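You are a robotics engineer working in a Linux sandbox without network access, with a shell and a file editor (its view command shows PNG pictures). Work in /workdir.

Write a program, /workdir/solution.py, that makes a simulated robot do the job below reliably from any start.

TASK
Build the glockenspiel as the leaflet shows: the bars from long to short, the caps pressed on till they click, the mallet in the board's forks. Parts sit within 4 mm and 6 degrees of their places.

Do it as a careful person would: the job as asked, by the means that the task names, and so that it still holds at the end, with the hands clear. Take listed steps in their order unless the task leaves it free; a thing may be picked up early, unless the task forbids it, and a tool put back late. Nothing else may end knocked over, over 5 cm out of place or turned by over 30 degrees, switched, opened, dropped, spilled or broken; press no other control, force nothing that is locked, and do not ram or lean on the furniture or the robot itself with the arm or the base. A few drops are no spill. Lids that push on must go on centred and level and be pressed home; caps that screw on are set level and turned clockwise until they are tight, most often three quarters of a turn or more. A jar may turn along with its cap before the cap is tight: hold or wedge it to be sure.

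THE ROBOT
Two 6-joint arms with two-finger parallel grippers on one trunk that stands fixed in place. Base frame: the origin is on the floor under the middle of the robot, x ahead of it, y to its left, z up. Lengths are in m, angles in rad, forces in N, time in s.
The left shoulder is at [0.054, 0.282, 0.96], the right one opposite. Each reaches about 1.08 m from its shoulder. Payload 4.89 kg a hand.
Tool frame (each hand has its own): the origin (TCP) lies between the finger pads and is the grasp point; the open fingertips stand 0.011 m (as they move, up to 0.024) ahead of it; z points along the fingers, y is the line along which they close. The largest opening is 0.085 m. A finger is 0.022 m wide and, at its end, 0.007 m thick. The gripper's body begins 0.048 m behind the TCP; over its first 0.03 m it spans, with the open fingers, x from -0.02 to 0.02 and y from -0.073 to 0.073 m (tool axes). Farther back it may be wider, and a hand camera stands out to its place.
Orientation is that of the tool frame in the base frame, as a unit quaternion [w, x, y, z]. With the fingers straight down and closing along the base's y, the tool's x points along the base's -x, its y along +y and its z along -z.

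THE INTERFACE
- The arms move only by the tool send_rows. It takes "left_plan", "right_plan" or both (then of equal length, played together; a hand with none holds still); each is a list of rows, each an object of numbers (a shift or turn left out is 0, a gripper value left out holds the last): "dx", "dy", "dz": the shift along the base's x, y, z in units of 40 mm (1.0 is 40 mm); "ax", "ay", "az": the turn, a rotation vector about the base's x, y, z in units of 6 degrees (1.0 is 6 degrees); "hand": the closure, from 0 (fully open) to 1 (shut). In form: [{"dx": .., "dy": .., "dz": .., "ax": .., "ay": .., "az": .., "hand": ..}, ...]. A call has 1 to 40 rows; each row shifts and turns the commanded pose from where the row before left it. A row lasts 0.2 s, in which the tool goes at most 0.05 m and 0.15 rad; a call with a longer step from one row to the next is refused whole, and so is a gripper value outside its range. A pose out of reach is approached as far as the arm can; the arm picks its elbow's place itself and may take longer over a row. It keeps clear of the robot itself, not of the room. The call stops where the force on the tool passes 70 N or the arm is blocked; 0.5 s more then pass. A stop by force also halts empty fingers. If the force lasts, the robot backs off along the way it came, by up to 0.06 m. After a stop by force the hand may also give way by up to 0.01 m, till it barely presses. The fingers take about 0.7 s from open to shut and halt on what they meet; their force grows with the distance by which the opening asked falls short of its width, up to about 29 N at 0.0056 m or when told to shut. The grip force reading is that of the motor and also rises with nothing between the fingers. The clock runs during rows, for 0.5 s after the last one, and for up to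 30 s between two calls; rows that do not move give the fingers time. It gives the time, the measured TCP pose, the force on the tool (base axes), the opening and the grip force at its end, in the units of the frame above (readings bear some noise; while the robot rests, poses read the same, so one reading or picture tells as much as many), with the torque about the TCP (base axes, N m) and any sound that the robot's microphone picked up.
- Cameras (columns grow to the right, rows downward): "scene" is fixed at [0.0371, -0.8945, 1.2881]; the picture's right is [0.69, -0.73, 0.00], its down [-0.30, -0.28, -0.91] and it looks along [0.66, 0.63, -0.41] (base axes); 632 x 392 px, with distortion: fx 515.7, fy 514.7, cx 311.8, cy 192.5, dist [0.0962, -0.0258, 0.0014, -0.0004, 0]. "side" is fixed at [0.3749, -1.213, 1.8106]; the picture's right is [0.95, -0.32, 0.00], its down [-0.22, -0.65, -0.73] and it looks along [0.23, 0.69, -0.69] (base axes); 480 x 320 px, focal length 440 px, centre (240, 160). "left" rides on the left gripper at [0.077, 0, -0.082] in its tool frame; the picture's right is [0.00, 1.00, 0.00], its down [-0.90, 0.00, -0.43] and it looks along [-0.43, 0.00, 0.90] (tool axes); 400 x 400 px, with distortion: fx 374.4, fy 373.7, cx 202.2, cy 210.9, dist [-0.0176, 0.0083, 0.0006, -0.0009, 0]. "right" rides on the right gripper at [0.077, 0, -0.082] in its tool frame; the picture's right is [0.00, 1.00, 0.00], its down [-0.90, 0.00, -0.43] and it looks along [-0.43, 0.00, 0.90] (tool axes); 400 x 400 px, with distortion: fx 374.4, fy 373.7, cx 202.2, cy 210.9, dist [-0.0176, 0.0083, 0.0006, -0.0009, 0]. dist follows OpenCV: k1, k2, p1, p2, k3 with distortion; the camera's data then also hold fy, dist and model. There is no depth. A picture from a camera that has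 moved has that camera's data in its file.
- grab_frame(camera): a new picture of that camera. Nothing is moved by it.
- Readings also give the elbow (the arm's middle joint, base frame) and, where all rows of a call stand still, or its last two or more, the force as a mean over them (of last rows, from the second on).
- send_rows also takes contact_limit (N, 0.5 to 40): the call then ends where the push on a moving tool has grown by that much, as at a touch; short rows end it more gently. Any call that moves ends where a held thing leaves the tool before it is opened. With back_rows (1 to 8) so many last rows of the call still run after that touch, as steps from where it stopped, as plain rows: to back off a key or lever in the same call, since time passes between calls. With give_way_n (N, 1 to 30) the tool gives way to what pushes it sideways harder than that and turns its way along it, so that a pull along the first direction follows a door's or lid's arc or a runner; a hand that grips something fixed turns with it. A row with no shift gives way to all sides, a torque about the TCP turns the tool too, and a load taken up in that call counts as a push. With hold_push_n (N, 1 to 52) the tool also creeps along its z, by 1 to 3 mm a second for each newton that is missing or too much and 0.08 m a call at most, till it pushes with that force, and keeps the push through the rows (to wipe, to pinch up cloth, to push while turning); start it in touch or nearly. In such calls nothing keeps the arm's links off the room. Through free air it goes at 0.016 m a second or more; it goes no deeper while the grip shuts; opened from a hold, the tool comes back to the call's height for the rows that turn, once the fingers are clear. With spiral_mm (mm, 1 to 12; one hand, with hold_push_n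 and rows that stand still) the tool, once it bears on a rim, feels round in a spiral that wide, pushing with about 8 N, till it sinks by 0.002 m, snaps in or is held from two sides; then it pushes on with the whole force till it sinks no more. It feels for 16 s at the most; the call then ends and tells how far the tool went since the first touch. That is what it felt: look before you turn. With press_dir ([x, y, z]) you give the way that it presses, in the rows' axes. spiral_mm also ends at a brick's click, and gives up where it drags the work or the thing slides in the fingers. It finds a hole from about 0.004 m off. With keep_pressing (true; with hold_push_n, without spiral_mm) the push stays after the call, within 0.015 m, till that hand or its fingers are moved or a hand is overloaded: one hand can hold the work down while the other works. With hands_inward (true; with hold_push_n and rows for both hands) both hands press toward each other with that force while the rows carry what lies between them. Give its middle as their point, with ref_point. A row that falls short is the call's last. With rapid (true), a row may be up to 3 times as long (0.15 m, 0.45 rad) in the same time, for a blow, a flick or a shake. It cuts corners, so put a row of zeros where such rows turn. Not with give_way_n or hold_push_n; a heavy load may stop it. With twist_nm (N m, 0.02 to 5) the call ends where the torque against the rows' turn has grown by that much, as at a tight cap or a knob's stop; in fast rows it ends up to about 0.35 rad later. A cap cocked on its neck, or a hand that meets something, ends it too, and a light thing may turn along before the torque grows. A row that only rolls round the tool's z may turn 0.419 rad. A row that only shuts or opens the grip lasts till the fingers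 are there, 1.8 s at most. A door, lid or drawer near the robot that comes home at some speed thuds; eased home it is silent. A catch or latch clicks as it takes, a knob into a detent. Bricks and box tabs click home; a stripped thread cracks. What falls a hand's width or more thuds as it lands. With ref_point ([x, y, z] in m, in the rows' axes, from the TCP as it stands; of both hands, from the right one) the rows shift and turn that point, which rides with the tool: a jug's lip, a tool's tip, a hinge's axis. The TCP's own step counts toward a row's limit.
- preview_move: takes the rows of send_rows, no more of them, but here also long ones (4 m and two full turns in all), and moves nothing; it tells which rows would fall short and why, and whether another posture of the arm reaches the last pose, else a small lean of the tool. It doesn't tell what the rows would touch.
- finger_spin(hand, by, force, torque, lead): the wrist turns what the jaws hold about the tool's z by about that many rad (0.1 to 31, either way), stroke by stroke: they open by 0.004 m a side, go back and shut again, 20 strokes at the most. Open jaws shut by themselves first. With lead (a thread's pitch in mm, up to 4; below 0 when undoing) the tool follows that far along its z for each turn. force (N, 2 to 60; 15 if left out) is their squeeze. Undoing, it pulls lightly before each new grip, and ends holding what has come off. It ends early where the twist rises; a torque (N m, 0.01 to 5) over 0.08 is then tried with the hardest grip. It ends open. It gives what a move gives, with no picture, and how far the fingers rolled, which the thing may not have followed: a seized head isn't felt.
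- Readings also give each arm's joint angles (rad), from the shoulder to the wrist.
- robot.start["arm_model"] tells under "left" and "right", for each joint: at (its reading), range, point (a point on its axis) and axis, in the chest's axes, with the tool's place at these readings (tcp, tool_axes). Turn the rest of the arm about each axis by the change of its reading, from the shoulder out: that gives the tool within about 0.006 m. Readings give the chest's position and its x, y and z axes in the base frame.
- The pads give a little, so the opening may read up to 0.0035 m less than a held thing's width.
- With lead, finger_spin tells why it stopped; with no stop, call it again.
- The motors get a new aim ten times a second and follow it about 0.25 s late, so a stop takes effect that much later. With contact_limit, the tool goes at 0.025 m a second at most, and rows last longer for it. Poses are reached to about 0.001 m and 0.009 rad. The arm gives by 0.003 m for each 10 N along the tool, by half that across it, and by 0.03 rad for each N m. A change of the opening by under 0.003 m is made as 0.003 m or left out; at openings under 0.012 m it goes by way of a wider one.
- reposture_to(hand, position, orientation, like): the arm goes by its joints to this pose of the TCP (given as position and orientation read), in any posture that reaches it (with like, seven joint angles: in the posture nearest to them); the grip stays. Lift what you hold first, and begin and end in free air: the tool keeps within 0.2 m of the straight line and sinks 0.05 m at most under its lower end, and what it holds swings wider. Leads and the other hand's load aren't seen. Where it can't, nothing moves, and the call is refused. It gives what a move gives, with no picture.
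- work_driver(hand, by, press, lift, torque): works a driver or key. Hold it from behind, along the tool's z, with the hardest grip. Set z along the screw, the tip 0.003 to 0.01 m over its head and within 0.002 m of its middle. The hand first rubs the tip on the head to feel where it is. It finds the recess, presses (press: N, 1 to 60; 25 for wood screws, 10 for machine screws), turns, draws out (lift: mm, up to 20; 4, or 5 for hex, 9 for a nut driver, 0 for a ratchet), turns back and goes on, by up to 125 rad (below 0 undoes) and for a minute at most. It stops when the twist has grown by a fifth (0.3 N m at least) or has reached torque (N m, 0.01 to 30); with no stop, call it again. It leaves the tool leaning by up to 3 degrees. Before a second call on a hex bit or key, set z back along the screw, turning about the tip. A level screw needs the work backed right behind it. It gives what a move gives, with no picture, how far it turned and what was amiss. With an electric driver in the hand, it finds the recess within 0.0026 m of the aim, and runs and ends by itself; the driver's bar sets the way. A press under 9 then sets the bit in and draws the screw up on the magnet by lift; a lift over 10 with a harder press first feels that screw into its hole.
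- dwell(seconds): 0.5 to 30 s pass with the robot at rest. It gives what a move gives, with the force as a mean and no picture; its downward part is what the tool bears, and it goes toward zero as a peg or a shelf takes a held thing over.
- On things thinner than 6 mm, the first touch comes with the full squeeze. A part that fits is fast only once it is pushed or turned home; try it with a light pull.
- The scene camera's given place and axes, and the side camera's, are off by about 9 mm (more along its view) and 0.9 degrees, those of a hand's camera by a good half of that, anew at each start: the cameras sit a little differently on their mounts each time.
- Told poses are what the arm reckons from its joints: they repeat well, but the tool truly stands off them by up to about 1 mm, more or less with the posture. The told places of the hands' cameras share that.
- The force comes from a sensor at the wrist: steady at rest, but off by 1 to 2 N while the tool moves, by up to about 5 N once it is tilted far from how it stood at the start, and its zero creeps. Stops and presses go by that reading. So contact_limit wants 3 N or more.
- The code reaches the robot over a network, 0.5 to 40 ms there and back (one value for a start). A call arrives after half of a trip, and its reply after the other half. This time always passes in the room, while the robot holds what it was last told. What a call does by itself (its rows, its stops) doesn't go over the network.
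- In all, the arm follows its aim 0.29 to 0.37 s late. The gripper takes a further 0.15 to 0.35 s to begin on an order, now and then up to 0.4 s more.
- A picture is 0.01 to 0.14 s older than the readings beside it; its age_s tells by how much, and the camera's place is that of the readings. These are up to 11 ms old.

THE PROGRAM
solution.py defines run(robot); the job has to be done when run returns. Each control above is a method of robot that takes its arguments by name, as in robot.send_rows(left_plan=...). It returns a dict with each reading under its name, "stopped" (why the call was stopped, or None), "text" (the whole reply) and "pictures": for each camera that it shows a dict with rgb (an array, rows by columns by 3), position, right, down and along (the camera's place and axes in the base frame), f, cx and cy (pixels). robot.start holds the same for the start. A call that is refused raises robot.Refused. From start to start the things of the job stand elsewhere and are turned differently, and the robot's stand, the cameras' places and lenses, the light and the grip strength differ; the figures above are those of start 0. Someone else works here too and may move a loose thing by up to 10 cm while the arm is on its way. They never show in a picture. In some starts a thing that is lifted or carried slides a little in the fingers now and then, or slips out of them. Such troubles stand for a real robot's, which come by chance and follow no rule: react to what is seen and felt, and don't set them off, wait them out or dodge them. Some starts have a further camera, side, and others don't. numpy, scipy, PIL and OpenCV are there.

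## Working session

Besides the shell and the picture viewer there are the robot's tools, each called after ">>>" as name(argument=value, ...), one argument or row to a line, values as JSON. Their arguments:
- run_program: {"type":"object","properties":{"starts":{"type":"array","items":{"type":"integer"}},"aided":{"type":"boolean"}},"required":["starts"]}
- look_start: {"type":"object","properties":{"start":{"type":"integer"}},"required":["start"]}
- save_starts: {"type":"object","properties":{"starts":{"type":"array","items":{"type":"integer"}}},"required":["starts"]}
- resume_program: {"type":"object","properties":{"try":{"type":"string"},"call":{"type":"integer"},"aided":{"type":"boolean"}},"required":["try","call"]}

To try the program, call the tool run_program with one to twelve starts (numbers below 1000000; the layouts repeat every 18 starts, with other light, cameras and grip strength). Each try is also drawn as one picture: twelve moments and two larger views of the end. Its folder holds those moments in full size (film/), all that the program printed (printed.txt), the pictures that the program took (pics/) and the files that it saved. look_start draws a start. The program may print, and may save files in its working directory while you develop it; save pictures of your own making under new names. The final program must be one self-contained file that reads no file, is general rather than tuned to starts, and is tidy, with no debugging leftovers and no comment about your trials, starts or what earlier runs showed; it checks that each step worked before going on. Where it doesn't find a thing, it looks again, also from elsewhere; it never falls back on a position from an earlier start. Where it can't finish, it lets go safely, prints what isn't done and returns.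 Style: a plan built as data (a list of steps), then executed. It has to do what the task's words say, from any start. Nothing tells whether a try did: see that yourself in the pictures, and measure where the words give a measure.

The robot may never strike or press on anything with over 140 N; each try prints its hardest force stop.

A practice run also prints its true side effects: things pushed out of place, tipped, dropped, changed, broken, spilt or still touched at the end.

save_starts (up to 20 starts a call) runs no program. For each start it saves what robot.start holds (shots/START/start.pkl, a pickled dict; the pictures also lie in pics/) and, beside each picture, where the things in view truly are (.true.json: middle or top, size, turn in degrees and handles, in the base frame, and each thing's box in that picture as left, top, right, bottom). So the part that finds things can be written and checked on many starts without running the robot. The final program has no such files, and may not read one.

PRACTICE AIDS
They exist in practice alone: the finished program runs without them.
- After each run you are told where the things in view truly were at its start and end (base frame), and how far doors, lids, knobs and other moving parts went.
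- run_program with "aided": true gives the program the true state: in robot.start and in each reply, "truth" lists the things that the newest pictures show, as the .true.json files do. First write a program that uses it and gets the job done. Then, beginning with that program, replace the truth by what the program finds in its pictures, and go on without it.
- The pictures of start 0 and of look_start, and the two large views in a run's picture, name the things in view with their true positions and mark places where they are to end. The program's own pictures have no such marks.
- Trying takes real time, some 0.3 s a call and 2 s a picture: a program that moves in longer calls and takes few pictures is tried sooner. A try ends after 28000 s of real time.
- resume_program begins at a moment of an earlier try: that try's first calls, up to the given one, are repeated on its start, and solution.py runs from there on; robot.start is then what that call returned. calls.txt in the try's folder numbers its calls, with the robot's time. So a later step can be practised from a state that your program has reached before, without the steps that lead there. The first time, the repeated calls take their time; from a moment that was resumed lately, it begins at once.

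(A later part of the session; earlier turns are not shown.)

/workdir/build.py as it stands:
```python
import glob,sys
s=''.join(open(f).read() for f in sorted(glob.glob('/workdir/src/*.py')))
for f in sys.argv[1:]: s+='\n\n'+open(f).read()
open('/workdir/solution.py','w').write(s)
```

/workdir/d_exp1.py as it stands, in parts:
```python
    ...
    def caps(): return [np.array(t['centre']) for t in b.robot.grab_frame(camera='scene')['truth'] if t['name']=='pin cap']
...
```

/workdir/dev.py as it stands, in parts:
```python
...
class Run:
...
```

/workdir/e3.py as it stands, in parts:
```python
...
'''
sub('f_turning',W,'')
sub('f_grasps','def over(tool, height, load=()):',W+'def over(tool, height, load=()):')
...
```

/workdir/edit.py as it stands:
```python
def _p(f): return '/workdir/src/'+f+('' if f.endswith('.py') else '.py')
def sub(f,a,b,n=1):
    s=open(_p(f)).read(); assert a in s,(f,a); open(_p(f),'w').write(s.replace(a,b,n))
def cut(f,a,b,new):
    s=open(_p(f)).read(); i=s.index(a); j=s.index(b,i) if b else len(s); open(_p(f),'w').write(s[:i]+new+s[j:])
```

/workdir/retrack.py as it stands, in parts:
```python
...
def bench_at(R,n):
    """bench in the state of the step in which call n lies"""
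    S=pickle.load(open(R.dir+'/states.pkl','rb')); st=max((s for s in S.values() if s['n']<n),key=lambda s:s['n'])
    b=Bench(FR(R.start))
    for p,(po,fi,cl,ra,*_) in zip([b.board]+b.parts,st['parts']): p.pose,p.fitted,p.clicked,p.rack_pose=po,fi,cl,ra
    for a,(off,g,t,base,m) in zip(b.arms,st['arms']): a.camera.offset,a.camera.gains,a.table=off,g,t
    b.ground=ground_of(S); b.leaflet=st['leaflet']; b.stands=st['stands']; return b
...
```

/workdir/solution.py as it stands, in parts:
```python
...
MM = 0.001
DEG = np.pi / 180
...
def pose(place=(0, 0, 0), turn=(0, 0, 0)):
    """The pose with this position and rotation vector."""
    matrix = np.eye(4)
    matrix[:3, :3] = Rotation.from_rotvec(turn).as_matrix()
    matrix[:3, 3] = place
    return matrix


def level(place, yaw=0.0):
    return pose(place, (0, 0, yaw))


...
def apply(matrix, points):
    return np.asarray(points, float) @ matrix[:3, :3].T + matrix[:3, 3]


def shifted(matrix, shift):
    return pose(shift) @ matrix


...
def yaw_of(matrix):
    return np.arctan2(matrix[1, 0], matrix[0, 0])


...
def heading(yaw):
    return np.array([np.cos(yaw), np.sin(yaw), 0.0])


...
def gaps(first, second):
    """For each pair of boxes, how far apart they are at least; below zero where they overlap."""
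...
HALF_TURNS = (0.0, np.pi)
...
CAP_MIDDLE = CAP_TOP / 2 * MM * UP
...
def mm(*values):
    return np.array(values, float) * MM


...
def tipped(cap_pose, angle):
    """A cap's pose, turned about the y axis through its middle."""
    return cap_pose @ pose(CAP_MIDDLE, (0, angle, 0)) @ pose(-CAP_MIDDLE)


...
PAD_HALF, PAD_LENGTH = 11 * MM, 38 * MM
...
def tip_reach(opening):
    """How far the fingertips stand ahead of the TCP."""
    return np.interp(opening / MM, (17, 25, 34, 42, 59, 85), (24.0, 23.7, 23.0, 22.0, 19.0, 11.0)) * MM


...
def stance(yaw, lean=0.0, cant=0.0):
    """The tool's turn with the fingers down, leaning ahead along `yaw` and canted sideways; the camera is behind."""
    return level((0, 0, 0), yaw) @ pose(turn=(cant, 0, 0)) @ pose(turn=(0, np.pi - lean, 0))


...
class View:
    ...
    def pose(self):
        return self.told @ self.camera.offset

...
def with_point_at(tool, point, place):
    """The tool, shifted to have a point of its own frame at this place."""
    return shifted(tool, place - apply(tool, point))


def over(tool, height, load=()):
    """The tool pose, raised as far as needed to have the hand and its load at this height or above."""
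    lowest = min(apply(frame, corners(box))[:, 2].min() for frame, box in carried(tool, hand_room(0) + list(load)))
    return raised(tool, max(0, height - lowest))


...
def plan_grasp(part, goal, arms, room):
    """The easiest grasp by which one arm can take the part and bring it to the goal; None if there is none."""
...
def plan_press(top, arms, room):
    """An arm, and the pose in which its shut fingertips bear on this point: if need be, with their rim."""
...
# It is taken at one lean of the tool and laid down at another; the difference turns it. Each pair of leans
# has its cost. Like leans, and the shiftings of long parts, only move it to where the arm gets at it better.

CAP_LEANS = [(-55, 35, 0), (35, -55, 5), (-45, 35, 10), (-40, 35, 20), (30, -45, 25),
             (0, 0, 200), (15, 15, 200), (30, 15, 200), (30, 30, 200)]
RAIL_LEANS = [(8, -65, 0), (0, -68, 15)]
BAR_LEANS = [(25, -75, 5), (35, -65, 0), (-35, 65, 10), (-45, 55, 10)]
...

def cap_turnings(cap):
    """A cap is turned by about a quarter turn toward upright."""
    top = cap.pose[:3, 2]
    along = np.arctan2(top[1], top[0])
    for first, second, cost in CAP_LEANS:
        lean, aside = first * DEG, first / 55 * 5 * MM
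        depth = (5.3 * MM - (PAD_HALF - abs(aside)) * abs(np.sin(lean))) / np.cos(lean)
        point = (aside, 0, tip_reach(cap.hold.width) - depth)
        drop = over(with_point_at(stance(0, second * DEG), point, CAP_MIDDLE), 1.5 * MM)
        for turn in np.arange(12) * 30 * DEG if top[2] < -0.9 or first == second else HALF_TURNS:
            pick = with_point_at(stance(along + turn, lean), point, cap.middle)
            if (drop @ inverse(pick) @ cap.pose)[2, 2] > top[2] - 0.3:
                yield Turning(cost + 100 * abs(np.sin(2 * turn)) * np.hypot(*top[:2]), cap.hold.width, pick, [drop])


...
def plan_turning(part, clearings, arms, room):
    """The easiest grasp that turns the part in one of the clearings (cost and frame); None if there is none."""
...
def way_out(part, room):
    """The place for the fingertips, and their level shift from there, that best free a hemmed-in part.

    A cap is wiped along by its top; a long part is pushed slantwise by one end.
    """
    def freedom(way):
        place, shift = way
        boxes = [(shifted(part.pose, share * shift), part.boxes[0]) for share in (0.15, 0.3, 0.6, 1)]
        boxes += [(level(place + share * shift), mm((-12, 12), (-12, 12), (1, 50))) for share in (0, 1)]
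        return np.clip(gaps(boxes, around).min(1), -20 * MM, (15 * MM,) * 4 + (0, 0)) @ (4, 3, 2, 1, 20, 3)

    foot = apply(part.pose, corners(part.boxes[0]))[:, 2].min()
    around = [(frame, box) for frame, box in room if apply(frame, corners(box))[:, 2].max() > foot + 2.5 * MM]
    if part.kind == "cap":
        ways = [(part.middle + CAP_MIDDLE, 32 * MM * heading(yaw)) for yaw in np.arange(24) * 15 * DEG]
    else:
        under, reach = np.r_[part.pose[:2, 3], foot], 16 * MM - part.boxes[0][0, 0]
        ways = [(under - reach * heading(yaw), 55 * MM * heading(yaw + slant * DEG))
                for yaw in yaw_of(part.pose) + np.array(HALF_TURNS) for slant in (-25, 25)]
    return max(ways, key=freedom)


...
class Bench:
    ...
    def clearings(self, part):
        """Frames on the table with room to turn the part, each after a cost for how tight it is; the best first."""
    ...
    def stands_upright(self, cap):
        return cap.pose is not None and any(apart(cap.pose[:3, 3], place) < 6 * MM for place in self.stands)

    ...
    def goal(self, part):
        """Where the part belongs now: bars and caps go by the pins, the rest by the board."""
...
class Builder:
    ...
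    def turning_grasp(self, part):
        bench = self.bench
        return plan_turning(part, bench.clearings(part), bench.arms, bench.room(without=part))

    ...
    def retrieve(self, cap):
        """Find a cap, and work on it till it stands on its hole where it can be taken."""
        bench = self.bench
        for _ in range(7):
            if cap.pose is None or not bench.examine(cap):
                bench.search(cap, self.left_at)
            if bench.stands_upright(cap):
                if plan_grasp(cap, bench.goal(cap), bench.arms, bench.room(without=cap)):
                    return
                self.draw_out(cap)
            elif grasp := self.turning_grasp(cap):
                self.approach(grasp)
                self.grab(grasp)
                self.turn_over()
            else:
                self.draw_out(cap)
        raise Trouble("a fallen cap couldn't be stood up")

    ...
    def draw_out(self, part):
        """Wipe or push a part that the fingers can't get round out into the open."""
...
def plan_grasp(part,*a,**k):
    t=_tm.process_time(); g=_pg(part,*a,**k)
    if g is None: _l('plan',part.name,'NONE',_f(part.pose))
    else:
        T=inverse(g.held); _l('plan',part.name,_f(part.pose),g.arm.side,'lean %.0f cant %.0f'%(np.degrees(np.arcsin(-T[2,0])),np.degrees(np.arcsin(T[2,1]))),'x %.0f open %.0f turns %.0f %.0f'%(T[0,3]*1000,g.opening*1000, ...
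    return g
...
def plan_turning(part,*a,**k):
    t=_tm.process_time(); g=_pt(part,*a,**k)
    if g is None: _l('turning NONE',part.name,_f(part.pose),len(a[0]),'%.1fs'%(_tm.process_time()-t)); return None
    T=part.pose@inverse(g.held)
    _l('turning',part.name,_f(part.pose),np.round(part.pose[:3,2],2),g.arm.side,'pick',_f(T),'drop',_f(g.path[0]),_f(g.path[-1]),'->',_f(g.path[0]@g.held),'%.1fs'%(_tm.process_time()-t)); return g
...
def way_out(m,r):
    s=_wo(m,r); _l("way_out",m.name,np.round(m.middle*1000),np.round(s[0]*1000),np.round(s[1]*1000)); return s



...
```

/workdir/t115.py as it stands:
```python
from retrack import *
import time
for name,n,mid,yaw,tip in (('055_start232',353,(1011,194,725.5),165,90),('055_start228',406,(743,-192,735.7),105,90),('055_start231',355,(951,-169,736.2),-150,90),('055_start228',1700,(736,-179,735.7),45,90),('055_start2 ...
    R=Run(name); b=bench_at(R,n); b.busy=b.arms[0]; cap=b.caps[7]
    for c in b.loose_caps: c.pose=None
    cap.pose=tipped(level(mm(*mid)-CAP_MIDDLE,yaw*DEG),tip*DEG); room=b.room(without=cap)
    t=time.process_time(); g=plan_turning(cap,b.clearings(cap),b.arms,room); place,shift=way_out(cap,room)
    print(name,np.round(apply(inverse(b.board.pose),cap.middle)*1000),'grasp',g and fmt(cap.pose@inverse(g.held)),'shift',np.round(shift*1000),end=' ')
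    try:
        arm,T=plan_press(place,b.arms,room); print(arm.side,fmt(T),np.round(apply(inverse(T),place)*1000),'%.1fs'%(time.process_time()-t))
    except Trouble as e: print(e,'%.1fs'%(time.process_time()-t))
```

```bash
cd /workdir && cat > e4.py <<'EOF'
from edit import *
sub('f_turning','''# has its cost. Like leans, and the shiftings of long parts, only move it to where the arm gets at it better.

CAP_LEANS = [(-55, 35, 0), (35, -55, 5), (-45, 35, 10), (-40, 35, 20), (30, -45, 25),
             (0, 0, 200), (15, 15, 200), (30, 15, 200), (30, 30, 200)]
''','''# has its cost. A shifting only moves it to where the arm gets at it better.

CAP_LEANS = [(-55, 35, 0), (35, -55, 5), (-45, 35, 10), (-40, 35, 20), (30, -45, 25)]
CAP_SHIFTS = {0: (0, -4, 4, -8, 8), 15: (1, -4, 6, -8), 30: (3, -1, 7), 40: (3, 1)}  # by lean: where on the pads (mm)
''')
cut('f_turning','def cap_turnings(cap):','            pick = with_point_at(stance(along','''def cap_turnings(cap):
    """A cap is turned by about a quarter turn toward upright, or else shifted."""
    top = cap.pose[:3, 2]
    along = np.arctan2(top[1], top[0])
    ways = [(first, second, first / 11, cost) for first, second, cost in CAP_LEANS]
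    ways += [(lean, lean, x, 200 + lean / 2 + 8 * abs(x - xs[0])) for lean, xs in CAP_SHIFTS.items() for x in xs]
    for first, second, x, cost in ways:
        lean = first * DEG
        depth = (5.3 * MM - PAD_HALF * abs(np.sin(lean)) + x * MM * np.sin(lean)) / np.cos(lean)
        point = (x * MM, 0, tip_reach(cap.hold.width) - depth)
        drop = over(with_point_at(stance(0, second * DEG), point, CAP_MIDDLE), 1.5 * MM)
        for turn in cap.hold.turns if top[2] < -0.9 or first == second else HALF_TURNS:
''')
sub('f_turning','''    A cap is wiped along by its top; a long part is pushed slantwise by one end.''','''    A cap is wiped along by its top, the way it rolls if it lies; a long part is pushed slantwise by one end.''')
sub('f_turning','''        ways = [(part.middle + CAP_MIDDLE, 32 * MM * heading(yaw)) for yaw in np.arange(24) * 15 * DEG]
''','''        top = part.pose[:3, 2]
        yaws = part.hold.turns if abs(top[2]) > 0.9 else np.arctan2(top[0], -top[1]) + np.array(HALF_TURNS)
        ways = [(part.middle + CAP_MIDDLE, 32 * MM * heading(yaw)) for yaw in yaws]
''')
sub('h_build','''            if bench.stands_upright(cap):
                if plan_grasp(cap, bench.goal(cap), bench.arms, bench.room(without=cap)):
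                    return
                self.draw_out(cap)
            elif grasp := self.turning_grasp(cap):
''','''            if bench.stands_upright(cap) and plan_grasp(cap, bench.goal(cap), bench.arms, bench.room(without=cap)):
                return
            if grasp := self.turning_grasp(cap):
''')
EOF
python3 e4.py && python3 build.py && python3 t115.py && cat > t116.py <<'EOF'
# share of cap poses round the instrument for which a grasp is planned
from retrack import *
import time,sys
rng=np.random.default_rng(1); res=[]
for name,n in (('055_start232',353),('055_start228',406),('055_start231',355),('055_start230',330)):
    R=Run(name); b=bench_at(R,n); b.busy=b.arms[0]; cap=b.caps[7]
    for c in b.loose_caps: c.pose=None
    room=b.room(without=cap); cl=b.clearings(cap); k=0; tm=0
    while k<30:
        q=mm(rng.uniform(-150,150),rng.uniform(-108,108),9.7); tip=rng.choice([0,90,90,90,180])
        cap.pose=tipped(level(apply(b.board.pose,q),rng.uniform(0,6.28)),tip*DEG)
        g=gaps([(level(cap.middle,yaw_of(b.board.pose)),mm((-6,6),(-6,6),(-6,6)))],room).min()
        up=gaps([(level(cap.middle),mm((-.1,.1),(-.1,.1),(0,40)))],room[1:]).min()
        side=gaps([(level(cap.middle),mm((-.1,.1),(-.1,.1),(10,40)))],room[1:]).min()
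        if g<0 or up<0 or side>0.016: continue
        k+=1; t=time.process_time(); G=plan_turning(cap,cl,b.arms,room); r='grasp'
        if not G:
            try: plan_press(way_out(cap,room)[0],b.arms,room); r='wipe'
            except Trouble: r='none'
        tm=max(tm,time.process_time()-t); res.append((r,tip))
    print(name,'%.1fs'%tm)
import collections; print(sorted(collections.Counter((r,int(t)) for r,t in res).items()))
EOF
python3 t116.py; cp solution.py /tmp/new.py; cp solution_050.py solution.py; python3 t116.py; cp /tmp/new.py solution.py
```

```text
055_start232 [-276.  232.    6.] grasp None shift [ -8. -31.   0.] left (1002.7 196.0 756.2 | yaw 166.63 tilt 140.00) [ 9.  0. 24.] 0.4s
055_start228 [-138.   77.   17.] grasp None shift [-31.  -8.   0.] right (737.3 -193.9 766.2 | yaw 108.47 tilt 180.00) [-0.  6. 24.] 0.6s
055_start231 [54. 85. 16.] grasp None shift [ 16. -28.   0.] right (959.6 -168.9 768.6 | yaw -179.26 tilt 170.00) [13.  0. 24.] 0.7s
055_start228 [-123.   85.   16.] grasp None shift [-23.  23.   0.] right (737.0 -192.0 766.2 | yaw -85.37 tilt 180.00) [-13.   0.  24.] 2.0s
055_start230 [-127.  -50.   16.] grasp None shift [ 29. -13.   0.] right (923.8 -186.6 766.0 | yaw -104.16 tilt 180.00) [-13.   0.  24.] 1.1s
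055_start232 6.3s
055_start228 6.2s
055_start231 3.4s
055_start230 4.0s
[(('grasp', 0), 13), (('grasp', 90), 35), (('grasp', 180), 13), (('none', 0), 5), (('none', 90), 11), (('none', 180), 3), (('wipe', 0), 7), (('wipe', 90), 25), (('wipe', 180), 8)]
055_start232 6.1s
055_start228 6.3s
055_start231 3.5s
055_start230 3.8s
[(('grasp', 0), 13), (('grasp', 90), 35), (('grasp', 180), 13), (('none', 0), 5), (('none', 90), 11), (('none', 180), 3), (('wipe', 0), 7), (('wipe', 90), 25), (('wipe', 180), 8)]
```

```bash
cd /workdir && ls && wc -l src/*.py solution.py solution_050.py && diff <(cat solution_050.py) <(cat solution.py) | head -300
```

```text
__pycache__
alltruth.py
build.py
cam0_left.pkl
cam0_right.pkl
colstat.py
d_after.py
d_drop.py
d_drop2.py
d_drop3.py
d_drop4.py
d_drop5.py
d_drop6.py
d_exp1.py
d_flip.py
d_leaf.py
d_log.py
d_near.py
d_peek.py
d_push.py
d_regroup.py
d_resume.py
d_settle.py
d_survey.py
d_truth.py
d_wipe.py
dev.py
dig.py
e1.py
e2.py
e3.py
e4.py
edit.py
endviews.py
ev.py
exset.py
lib0.py
lib1.py
log.txt
margins.py
mkresume.py
model_shots.pkl
mont.py
o1.txt
ov.py
p_right.pkl
pfit.py
pics
reach.py
replay.py
retrack.py
runs
shots
solution.py
solution_050.py
src
src_bak_ctx10a
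src_bak_ctx11a
src_bak_ctx5
src_bak_ctx6
src_bak_ctx7
src_bak_ctx8a
src_bak_ctx9a
start0
t1.py
t10.py
t100.py
t101.py
t102.py
t103.py
t104.py
t105.py
t106.py
t107.py
t108.py
t109.py
t11.py
t110.py
t111.py
t112.py
t113.py
t114.py
t115.py
t116.py
t2.py
t20.py
t21.py
t22.py
t23.py
t24.py
t3.py
t30.py
t31.py
t32.py
t33.py
t34.py
t35.py
t4.py
t40.py
t41.py
t42.py
t43.py
t44.py
t45.py
t46.py
t47.py
t48.py
t49.py
t5.py
t50.py
t51.py
t52.py
t53.py
t54.py
t55.py
t56.py
t57.py
t58.py
t6.py
t60.py
t61.py
t62.py
t63.py
t64.py
t65.py
t66.py
t7.py
t70.py
t71.py
t72.py
t73.py
t74.py
t75.py
t76.py
t8.py
t80.py
t81.py
t82.py
t83.py
t84.py
t85.py
t86.py
t87.py
t88.py
t89.py
t9.py
t90.py
texam.py
theld.py
tmal.py
tmal2.py
tplan.py
trail.py
treg.py
tstat.py
tstick.py
tstock.py
tturn.py
v
wipes.py
   292 src/a_kit.py
   194 src/b_parts.py
   326 src/c_vision.py
   220 src/d_finding.py
   116 src/e_arms.py
   165 src/f_grasps.py
   159 src/f_turning.py
   444 src/g_bench.py
   367 src/h_build.py
  2283 solution.py
  2282 solution_050.py
  6848 total
1158a1159,1161
> # Points with which the shut fingertips may bear on a cap, from their middle to just beyond their rim.
> BEARINGS = sorted(product(mm(0, 9, -9, 13, -13, 15, -15), mm(0, 6, -6, 10, -10)),
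>                   key=lambda point: np.hypot(point[0] / 11, point[1] / 7.5))
1205a1209,1213
> def with_point_at(tool, point, place):
>     """The tool, shifted to have a point of its own frame at this place."""
>     return shifted(tool, place - apply(tool, point))
> 
> 
1299,1305c1307,1312
<     leans = sorted(LEANS, key=lambda lean: (lean < 0, abs(lean)))
<     yaws = np.array([0, 30, -30, 60, -60, 90, -90]) * DEG
<     for aside, yaw, lean, arm in product(mm(0, -6, 6, -10, 10), yaws, leans, arms):
<         tool = stance(arm.bearing(top) + yaw, lean)
<         tool = shifted(tool, top - apply(tool, (0.8 * PAD_HALF * np.sign(lean), aside, tip_reach(0))))
<         if strain(arm, tool) < 25 + 4 * yaw ** 2 and crowding(raised(tool, 3 * MM), 0, room) < np.inf:
<             return arm, tool
---
>     yaws = sorted(np.arange(-90, 91, 15) * DEG, key=abs)
>     for (x, y), yaw, lean, arm in product(BEARINGS, yaws, sorted(LEANS, key=abs), arms):
>         if lean == 0 or lean * x > 0:
>             tool = with_point_at(stance(arm.bearing(top) + yaw, lean), (x, y, tip_reach(0)), top)
>             if strain(arm, tool) < 25 + 4 * yaw ** 2 and crowding(raised(tool, 3 * MM), 0, room) < np.inf:
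>                 return arm, tool
1311c1318
< # has its cost. Like leans, and the shiftings of long parts, only move it to where the arm gets at it better.
---
> # has its cost. A shifting only moves it to where the arm gets at it better.
1313,1314c1320,1321
< CAP_LEANS = [(-55, 35, 0), (35, -55, 5), (-45, 35, 10), (-40, 35, 20), (30, -45, 25),
<              (0, 0, 200), (15, 15, 200), (30, 15, 200), (30, 30, 200)]
---
> CAP_LEANS = [(-55, 35, 0), (35, -55, 5), (-45, 35, 10), (-40, 35, 20), (30, -45, 25)]
> CAP_SHIFTS = {0: (0, -4, 4, -8, 8), 15: (1, -4, 6, -8), 30: (3, -1, 7), 40: (3, 1)}  # by lean: where on the pads (mm)
1333,1337d1339
< def with_point_at(tool, point, place):
<     """The tool, shifted to have a point of its own frame at this place."""
<     return shifted(tool, place - apply(tool, point))
< 
< 
1346c1348
<     """A cap is turned by about a quarter turn toward upright."""
---
>     """A cap is turned by about a quarter turn toward upright, or else shifted."""
1349,1352c1351,1356
<     for first, second, cost in CAP_LEANS:
<         lean, aside = first * DEG, first / 55 * 5 * MM
<         depth = (5.3 * MM - (PAD_HALF - abs(aside)) * abs(np.sin(lean))) / np.cos(lean)
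<         point = (aside, 0, tip_reach(cap.hold.width) - depth)
---
>     ways = [(first, second, first / 11, cost) for first, second, cost in CAP_LEANS]
>     ways += [(lean, lean, x, 200 + lean / 2 + 8 * abs(x - xs[0])) for lean, xs in CAP_SHIFTS.items() for x in xs]
>     for first, second, x, cost in ways:
>         lean = first * DEG
>         depth = (5.3 * MM - PAD_HALF * abs(np.sin(lean)) + x * MM * np.sin(lean)) / np.cos(lean)
>         point = (x * MM, 0, tip_reach(cap.hold.width) - depth)
1354c1358
<         for turn in np.arange(12) * 30 * DEG if top[2] < -0.9 or first == second else HALF_TURNS:
---
>         for turn in cap.hold.turns if top[2] < -0.9 or first == second else HALF_TURNS:
1450c1454
<     A cap is wiped along by its top; a long part is pushed slantwise by one end.
---
>     A cap is wiped along by its top, the way it rolls if it lies; a long part is pushed slantwise by one end.
1461c1465,1467
<         ways = [(part.middle + CAP_MIDDLE, 32 * MM * heading(yaw)) for yaw in np.arange(24) * 15 * DEG]
---
>         top = part.pose[:3, 2]
>         yaws = part.hold.turns if abs(top[2]) > 0.9 else np.arctan2(top[0], -top[1]) + np.array(HALF_TURNS)
>         ways = [(part.middle + CAP_MIDDLE, 32 * MM * heading(yaw)) for yaw in yaws]
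1917c1923
< WIPE_PUSH, FEEL_PUSH, CAP_PUSH = 8.0, 12.0, 52.0
---
> FEEL_PUSH, CAP_PUSH = 12.0, 52.0
2166,2170c2172,2174
<             if bench.stands_upright(cap):
<                 if plan_grasp(cap, bench.goal(cap), bench.arms, bench.room(without=cap)):
<                     return
<                 self.draw_out(cap)
<             elif grasp := self.turning_grasp(cap):
---
>             if bench.stands_upright(cap) and plan_grasp(cap, bench.goal(cap), bench.arms, bench.room(without=cap)):
>                 return
>             if grasp := self.turning_grasp(cap):
2194,2198c2198,2199
<         if part.kind == "cap":
<             arm.send([{}] * 3, hold_push_n=WIPE_PUSH, press_dir=DOWN)
<             arm.move(shifted(arm.tool, shift), pace=0.08, hold_push_n=WIPE_PUSH, press_dir=DOWN)
<         else:
<             arm.move(raised(arm.tool, 2 * MM), shifted(arm.tool, shift + 2 * MM * UP), contact_limit=TOUCH)
---
>         height, limit = (-2 * MM, 4 * TOUCH) if part.kind == "cap" else (2 * MM, TOUCH)
>         arm.move(raised(arm.tool, height), shifted(arm.tool, shift + height * UP), contact_limit=limit)
```

```bash
cd /workdir; cat mkresume.py; cat d_regroup.py; cat d_drop6.py; cat d_log.py; cat build.py
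```

```text
import sys,pickle,glob,os
d=glob.glob('/workdir/runs/%s*'%sys.argv[1])[0]; S=pickle.load(open(d+'/states.pkl','rb'))[sys.argv[2].split('>')[0]]; st,rec=pickle.load(open(d+'/rec.pkl','rb'))
A=pickle.load(open(d+'/states.pkl','rb'))
from retrack import ground_of
S['ground']=ground_of(A)
st=dict(st); st['pictures']={c:{k:v for k,v in p.items() if k!='rgb'} for c,p in st['pictures'].items()}
last=[r for n,k,r in rec[:S['n']] if n!='grab_frame'][-1]
open('/workdir/d_resume.py','w').write("""
_S,_ST,_LAST=_pk.loads(%r)
_mp=make_plan; _bi=Bench.__init__
def _binit(b,robot):
    now=robot.start; robot.start=_ST; _bi(b,robot)
    for p,v in zip([b.board]+b.parts,_S['parts']): p.pose,p.fitted,p.clicked,p.rack_pose,p.handled=(*v,False)[:5]
    for a,v in zip(b.arms,_S['arms']): a.camera.offset,a.camera.gains,a.table,a.base,a.mount=v; a.reading=now if 'left_position' in now else _LAST
    b.ground=_S['ground']; b.leaflet=_S['leaflet']; b.stands=_S.get('stands',[c.pose[:3,3] for c in b.loose_caps if c.pose is not None]); b.busy=None if _S['busy'] is None else b.arms[_S['busy']]
Bench.__init__=_binit
def make_plan(*a):
    P=_mp(*a); W=[s.words for s in P]; k=W.index(%r); return P[k:k+%d]
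"""%(pickle.dumps((S,st,last)),sys.argv[2].split('>')[-1],int(sys.argv[3]) if len(sys.argv)>3 else 99))
os.system('cd /workdir && python3 build.py d_log.py d_resume.py '+' '.join(sys.argv[4:])); print(os.path.basename(d),'call',S['n']+len(open(d+'/calls.txt').read().strip().split(chr(10)))-len(rec))
_mp7=make_plan; _WATCH.add('pin cap')
def make_plan(b,bu):
    P=[s for s in _mp7(b,bu) if not any(w in s.words for w in('mallet','check'))]
    bu.left_at=b.board.pose[:3,3]+(0.2,0,0)
    return [Step('regroup',bu.regroup,(b.caps[-1],))]+P
TRIES=2
# each cap is let go once on purpose on its way over the board
_DONE=set(); _al=Builder.align; _WATCH.add('pin cap')
def _align(s):
    g=s.grasp; b=s.bench; arm=g.arm
    if g.part.kind!='cap' or g.part.name in _DONE: return _al(s)
    _DONE.add(g.part.name); rng=np.random.default_rng(int(abs(b.board.pose[0,3])*1e9)); Bi=inverse(b.board.pose)
    st=g.pose[:3,3]; e=b.goal(g.part)[:3,3]; held=apply(g.held,CAP_MIDDLE)
    for _ in range(999):
        u=rng.random(); p=st+(e-st)*u; q=apply(Bi,p)
        if abs(q[0])>160*MM or abs(q[1])>118*MM: continue
        p[2]=b.table+0.0685+0.024*u; d=unit((e-st)*(1,1,0))
        t=stance(arm.bearing(p)+rng.uniform(-.7,.7),rng.uniform(10,45)*DEG,rng.uniform(-20,20)*DEG); t=shifted(t,p-0.03*d-apply(t,held))
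        t2=shifted(t,0.06*d)
        if arm.reaches(raised(t,.02)) and arm.reaches(t2) and max(crowding(x,0.026,b.room()) for x in(t,t2))<np.inf: break
    else: return _al(s)
    b.travel(arm,t,g.load)
    rows=rows_between(t,t2,0.3); rows[0]={**rows[0],'hand':0.7}; arm.send(rows); arm.grip(0.0)
    _l('DROP #%d'%_N[0],g.part.name,np.round(q[:2]*1000)); raise Trouble('(let go)')
Builder.align=_align
_mp6=make_plan
def make_plan(b,bu): return [s for s in _mp6(b,bu) if not any(w in s.words for w in('mallet','check'))]
# ---- dev recorder
import zlib as _zl, pickle as _pk, time as _tm, traceback as _tb, sys as _sys
_LOG=open('log.txt','w'); _REC=[]; _N=[0]; _VIEWS=[]; _WATCH=set(); _SEEN={}
def _l(*a): print(*a,file=_LOG,flush=True)
def _f(T): return '(%.1f %.1f %.1f|y%.1f t%.1f)'%(*(T[:3,3]*1000),np.degrees(yaw_of(T)),np.degrees(tilt_of(T)))
def _d(d): return '(%.2f %.2f %.2f|%.2f %.2f %.2f)'%(*(d[:3]*1000),*np.degrees(d[3:]))
def _who():
    f=_sys._getframe(2)
    while f.f_code.co_name in('send','move','grip'): f=f.f_back
    return f.f_code.co_name
class _Rec:
    def __init__(s,r): s._r=r; s.start=r.start; s.Refused=r.Refused
    def __getattr__(s,n):
        def call(**k):
            r=getattr(s._r,n)(**k); _N[0]+=1
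            for c,p in (r.get('pictures') or {}).items(): p['call']=_N[0]
            q=dict(r); q['pictures']={c:{a:b for a,b in p.items() if a!='rgb'} for c,p in (r.get('pictures') or {}).items()}
            _REC.append((n,k,q))
            for t in (r.get('truth') or []):
                if any(w in t['name'].replace('felted ','') for w in _WATCH) and _SEEN.get(t['name'])!=(t['centre'],t['tilt']) and (t['name']!='pin cap' or t['tilt']>5):
                    _SEEN[t['name']]=(t['centre'],t['tilt']); _l('   truth #%d'%_N[0],t['name'],t['centre'],'yaw',t['yaw'],'tilt',t['tilt'])
            if n!='grab_frame' and n!='preview_move':
                h='left' if 'left_plan' in k or k.get('hand')=='left' else 'right'; rows=k.get(h+'_plan',[])
                o={a:b for a,b in k.items() if 'plan' not in a}
                ex={a:b for a,b in r.items() if not a.startswith(("left_","right_","chest")) and "joints allow" not in a and "stopped" not in a and a not in('text','pictures','stopped','time_s','truth')}
                _l('   #%d %s %s n%d'%(_N[0],_who(),h[0],len(rows)),o or '','t%.0f'%r['time_s'],np.round(np.array(r[h+'_position'])*1000,1),'F',r[h+'_contact_force'],'w%.1f'%(r[h+'_width']*1000),(r['stopped'] or '').split('): ')[-1][:30],str(ex or '')[:200],('TEXT '+r['text'][:60]+' .. '+r['text'][-150:]).replace(chr(10),'|') if 'hold_push_n' in k and 'VERB' in globals() else '')
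            return r
        return call
def _ser(o): return [(type(x).__name__,{k:(_ser(v) if k=='outline' else _pack(v) if k=='hiders' else v) for k,v in x.__dict__.items()}) for x in o]
def _pack(h): return (np.float32([a for a,b in h]),np.float32([b for a,b in h]))
_solve=solve
def solve(fits,*a,**k):
    _solve(fits,*a,**k); fr=_sys._getframe(1)
    while fr.f_code.co_name in('measure','measure_loose','fit_among_others','<listcomp>','<genexpr>'): fr=fr.f_back
    who=fr.f_code.co_name; p=fr.f_locals.get('part') or fr.f_locals.get('cap'); f=fits[0]; name=getattr(p,'name','')
    if who not in('candidates','examine') or f.support>0.55: _VIEWS.append(dict(who='track' if who=='measure_built' else who,n=_N[0],name=name,outline=_ser(f.outline),guess=f.guess,pose=f.pose,slack=f.slack,sup=f.support,count=f.count,kids=[(_ser(g.outline),g.pose) for g in fits[1:]],views=[(v.picture.get('call'),v.camera.offset,v.camera.gains,_zl.compress(np.packbits(v.free>0.5).tobytes())) for v in f.views]))
    calls=[v.picture.get('call') for v in f.views]
    if who=='measure_built':
        _l('  track',len(fits),calls,_f(f.pose),'d',_d(f.off),'sup %.2f'%(sum(g.found for g in fits)/max(1,sum(g.visible for g in fits))))
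        for q,g in fr.f_locals['fits'].items():
            if q in fr.f_locals['doubted']: _l('  seated',q.name,calls,_d(g.off),'sup %.2f n%d'%(g.support,g.count))
    elif who not in('candidates','examine') or f.support>0.55: _l('  fit',who,name,calls,_f(f.pose),'d',_d(f.off),'sup %.2f n%d'%(f.support,f.count))
    if len(a)>1: _l('  camera',_d(difference(np.eye(4),a[1].offset)),a[1].gains)
    return fits
_pg=plan_grasp
def plan_grasp(part,*a,**k):
    t=_tm.process_time(); g=_pg(part,*a,**k)
    if g is None: _l('plan',part.name,'NONE',_f(part.pose))
    else:
        T=inverse(g.held); _l('plan',part.name,_f(part.pose),g.arm.side,'lean %.0f cant %.0f'%(np.degrees(np.arcsin(-T[2,0])),np.degrees(np.arcsin(T[2,1]))),'x %.0f open %.0f turns %.0f %.0f'%(T[0,3]*1000,g.opening*1000,np.degrees(g.pick_turn),np.degrees(g.seat_turn)),'%.1fs'%(_tm.process_time()-t))
    return g
_ti=Trouble.__init__
def _tinit(s,*a): _l('TROUBLE #%d'%_N[0],*a); _ti(s,*a)
Trouble.__init__=_tinit
_STATES={}; _co=carry_out
def carry_out(step,builder):
    b=builder.bench
    _STATES[step.words]=dict(n=_N[0],parts=[(p.pose,p.fitted,False,p.rack_pose,p.handled) for p in [b.board]+b.parts],arms=[(a.camera.offset,a.camera.gains,a.table,a.base,a.mount) for a in b.arms],leaflet=b.leaflet,stands=list(b.stands),busy=b.arms.index(b.busy) if b.busy else None)
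    _l('STEP',step.words,'after #%d'%_N[0]); return _co(step,builder)
_run=run
def run(robot):
    t=_tm.time()
    w=_Rec(robot)
    try: _run(w)
    except BaseException: _l(_tb.format_exc()); print(_tb.format_exc()[-400:])
    finally:
        st=dict(w.start)
        _pk.dump((st,_REC),open('rec.pkl','wb')); _pk.dump(_VIEWS,open('fits.pkl','wb')); _pk.dump(_STATES,open('states.pkl','wb')); _l('real %.0f cpu %.0f'%(_tm.time()-t,_tm.process_time()))

_pt=plan_turning
def plan_turning(part,*a,**k):
    t=_tm.process_time(); g=_pt(part,*a,**k)
    if g is None: _l('turning NONE',part.name,_f(part.pose),len(a[0]),'%.1fs'%(_tm.process_time()-t)); return None
    T=part.pose@inverse(g.held)
    _l('turning',part.name,_f(part.pose),np.round(part.pose[:3,2],2),g.arm.side,'pick',_f(T),'drop',_f(g.path[0]),_f(g.path[-1]),'->',_f(g.path[0]@g.held),'%.1fs'%(_tm.process_time()-t)); return g
_sl=shows_letter
def shows_letter(*a):
    r=_sl(*a); _l('letter #%d'%_N[0],r); return r
_he=hole_end
def hole_end(p,v):
    q=_he(p,v); _l('hole_end',_f(q),np.round(q[:3,2],2)); return q

_ex=Bench.examine; _ma=match; _SC=[]
def match(*a):
    r=_ma(*a); _SC.append(r[0]); return r
def _examine(b,cap):
    _SC.clear(); p=cap.pose; r=_ex(b,cap); _l('examined #%d'%_N[0],_f(p),'%.2f'%max(_SC+[0]),r); return r
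Bench.examine=_examine
_wo=way_out
def way_out(m,r):
    s=_wo(m,r); _l("way_out",m.name,np.round(m.middle*1000),np.round(s[0]*1000),np.round(s[1]*1000)); return s
import glob,sys
s=''.join(open(f).read() for f in sorted(glob.glob('/workdir/src/*.py')))
for f in sys.argv[1:]: s+='\n\n'+open(f).read()
open('/workdir/solution.py','w').write(s)
```

```bash
cd /workdir && ls runs | tail -30; tail -5 runs/055_start228/log.txt; grep -n "STEP\|DROP\|TROUBLE" runs/055_start228/log.txt | tail -20
```

```text
049_start175
049_start176
049_start177
049_start178
049_start179
049_start180
050_start181
050_start182
050_start183
050_start184
050_start185
050_start186
050_start187
050_start188
050_start189
050_start190
050_start191
050_start192
051_start169
052_start169
053_start169
054_start169
055_start227
055_start228
055_start229
055_start230
055_start231
055_start232
056_start230
057_start230
TROUBLE #3808 there is no room for the fingertips
STEP clear the hands after #3808
   #3809 travel r n15  t7265 [ 436.6 -477.6 1128.9] F [-0.5, -0.2, -0.3] w85.2   
   #3810 travel l n3  t7266 [ 438.9  453.2 1129.7] F [1.7, 0.7, 0.9] w85.2   
real 5529 cpu 968
3515:TROUBLE #1438 (let go)
3732:TROUBLE #1516 there is no room for the fingertips
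4242:TROUBLE #1739 the pink bar's cap is nowhere to be seen
4254:TROUBLE #1746 there is no room for the fingertips
4317:TROUBLE #1779 there is no room for the fingertips
4489:TROUBLE #1826 there is no room for the fingertips
4983:TROUBLE #2029 the purple bar's cap is nowhere to be seen
5673:TROUBLE #2315 the purple bar's cap is nowhere to be seen
5946:TROUBLE #2431 the pink bar's cap is nowhere to be seen
6164:TROUBLE #2531 the purple bar's cap is nowhere to be seen
6697:TROUBLE #2759 the purple bar's cap is nowhere to be seen
7003:TROUBLE #2885 the pink bar's cap is nowhere to be seen
7245:TROUBLE #2989 the purple bar's cap is nowhere to be seen
7827:TROUBLE #3233 the purple bar's cap is nowhere to be seen
8130:TROUBLE #3353 the pink bar's cap is nowhere to be seen
8399:TROUBLE #3469 the purple bar's cap is nowhere to be seen
8816:TROUBLE #3630 there is no room for the fingertips
9242:TROUBLE #3801 the pink bar's cap is nowhere to be seen
9254:TROUBLE #3808 there is no room for the fingertips
9255:STEP clear the hands after #3808
```

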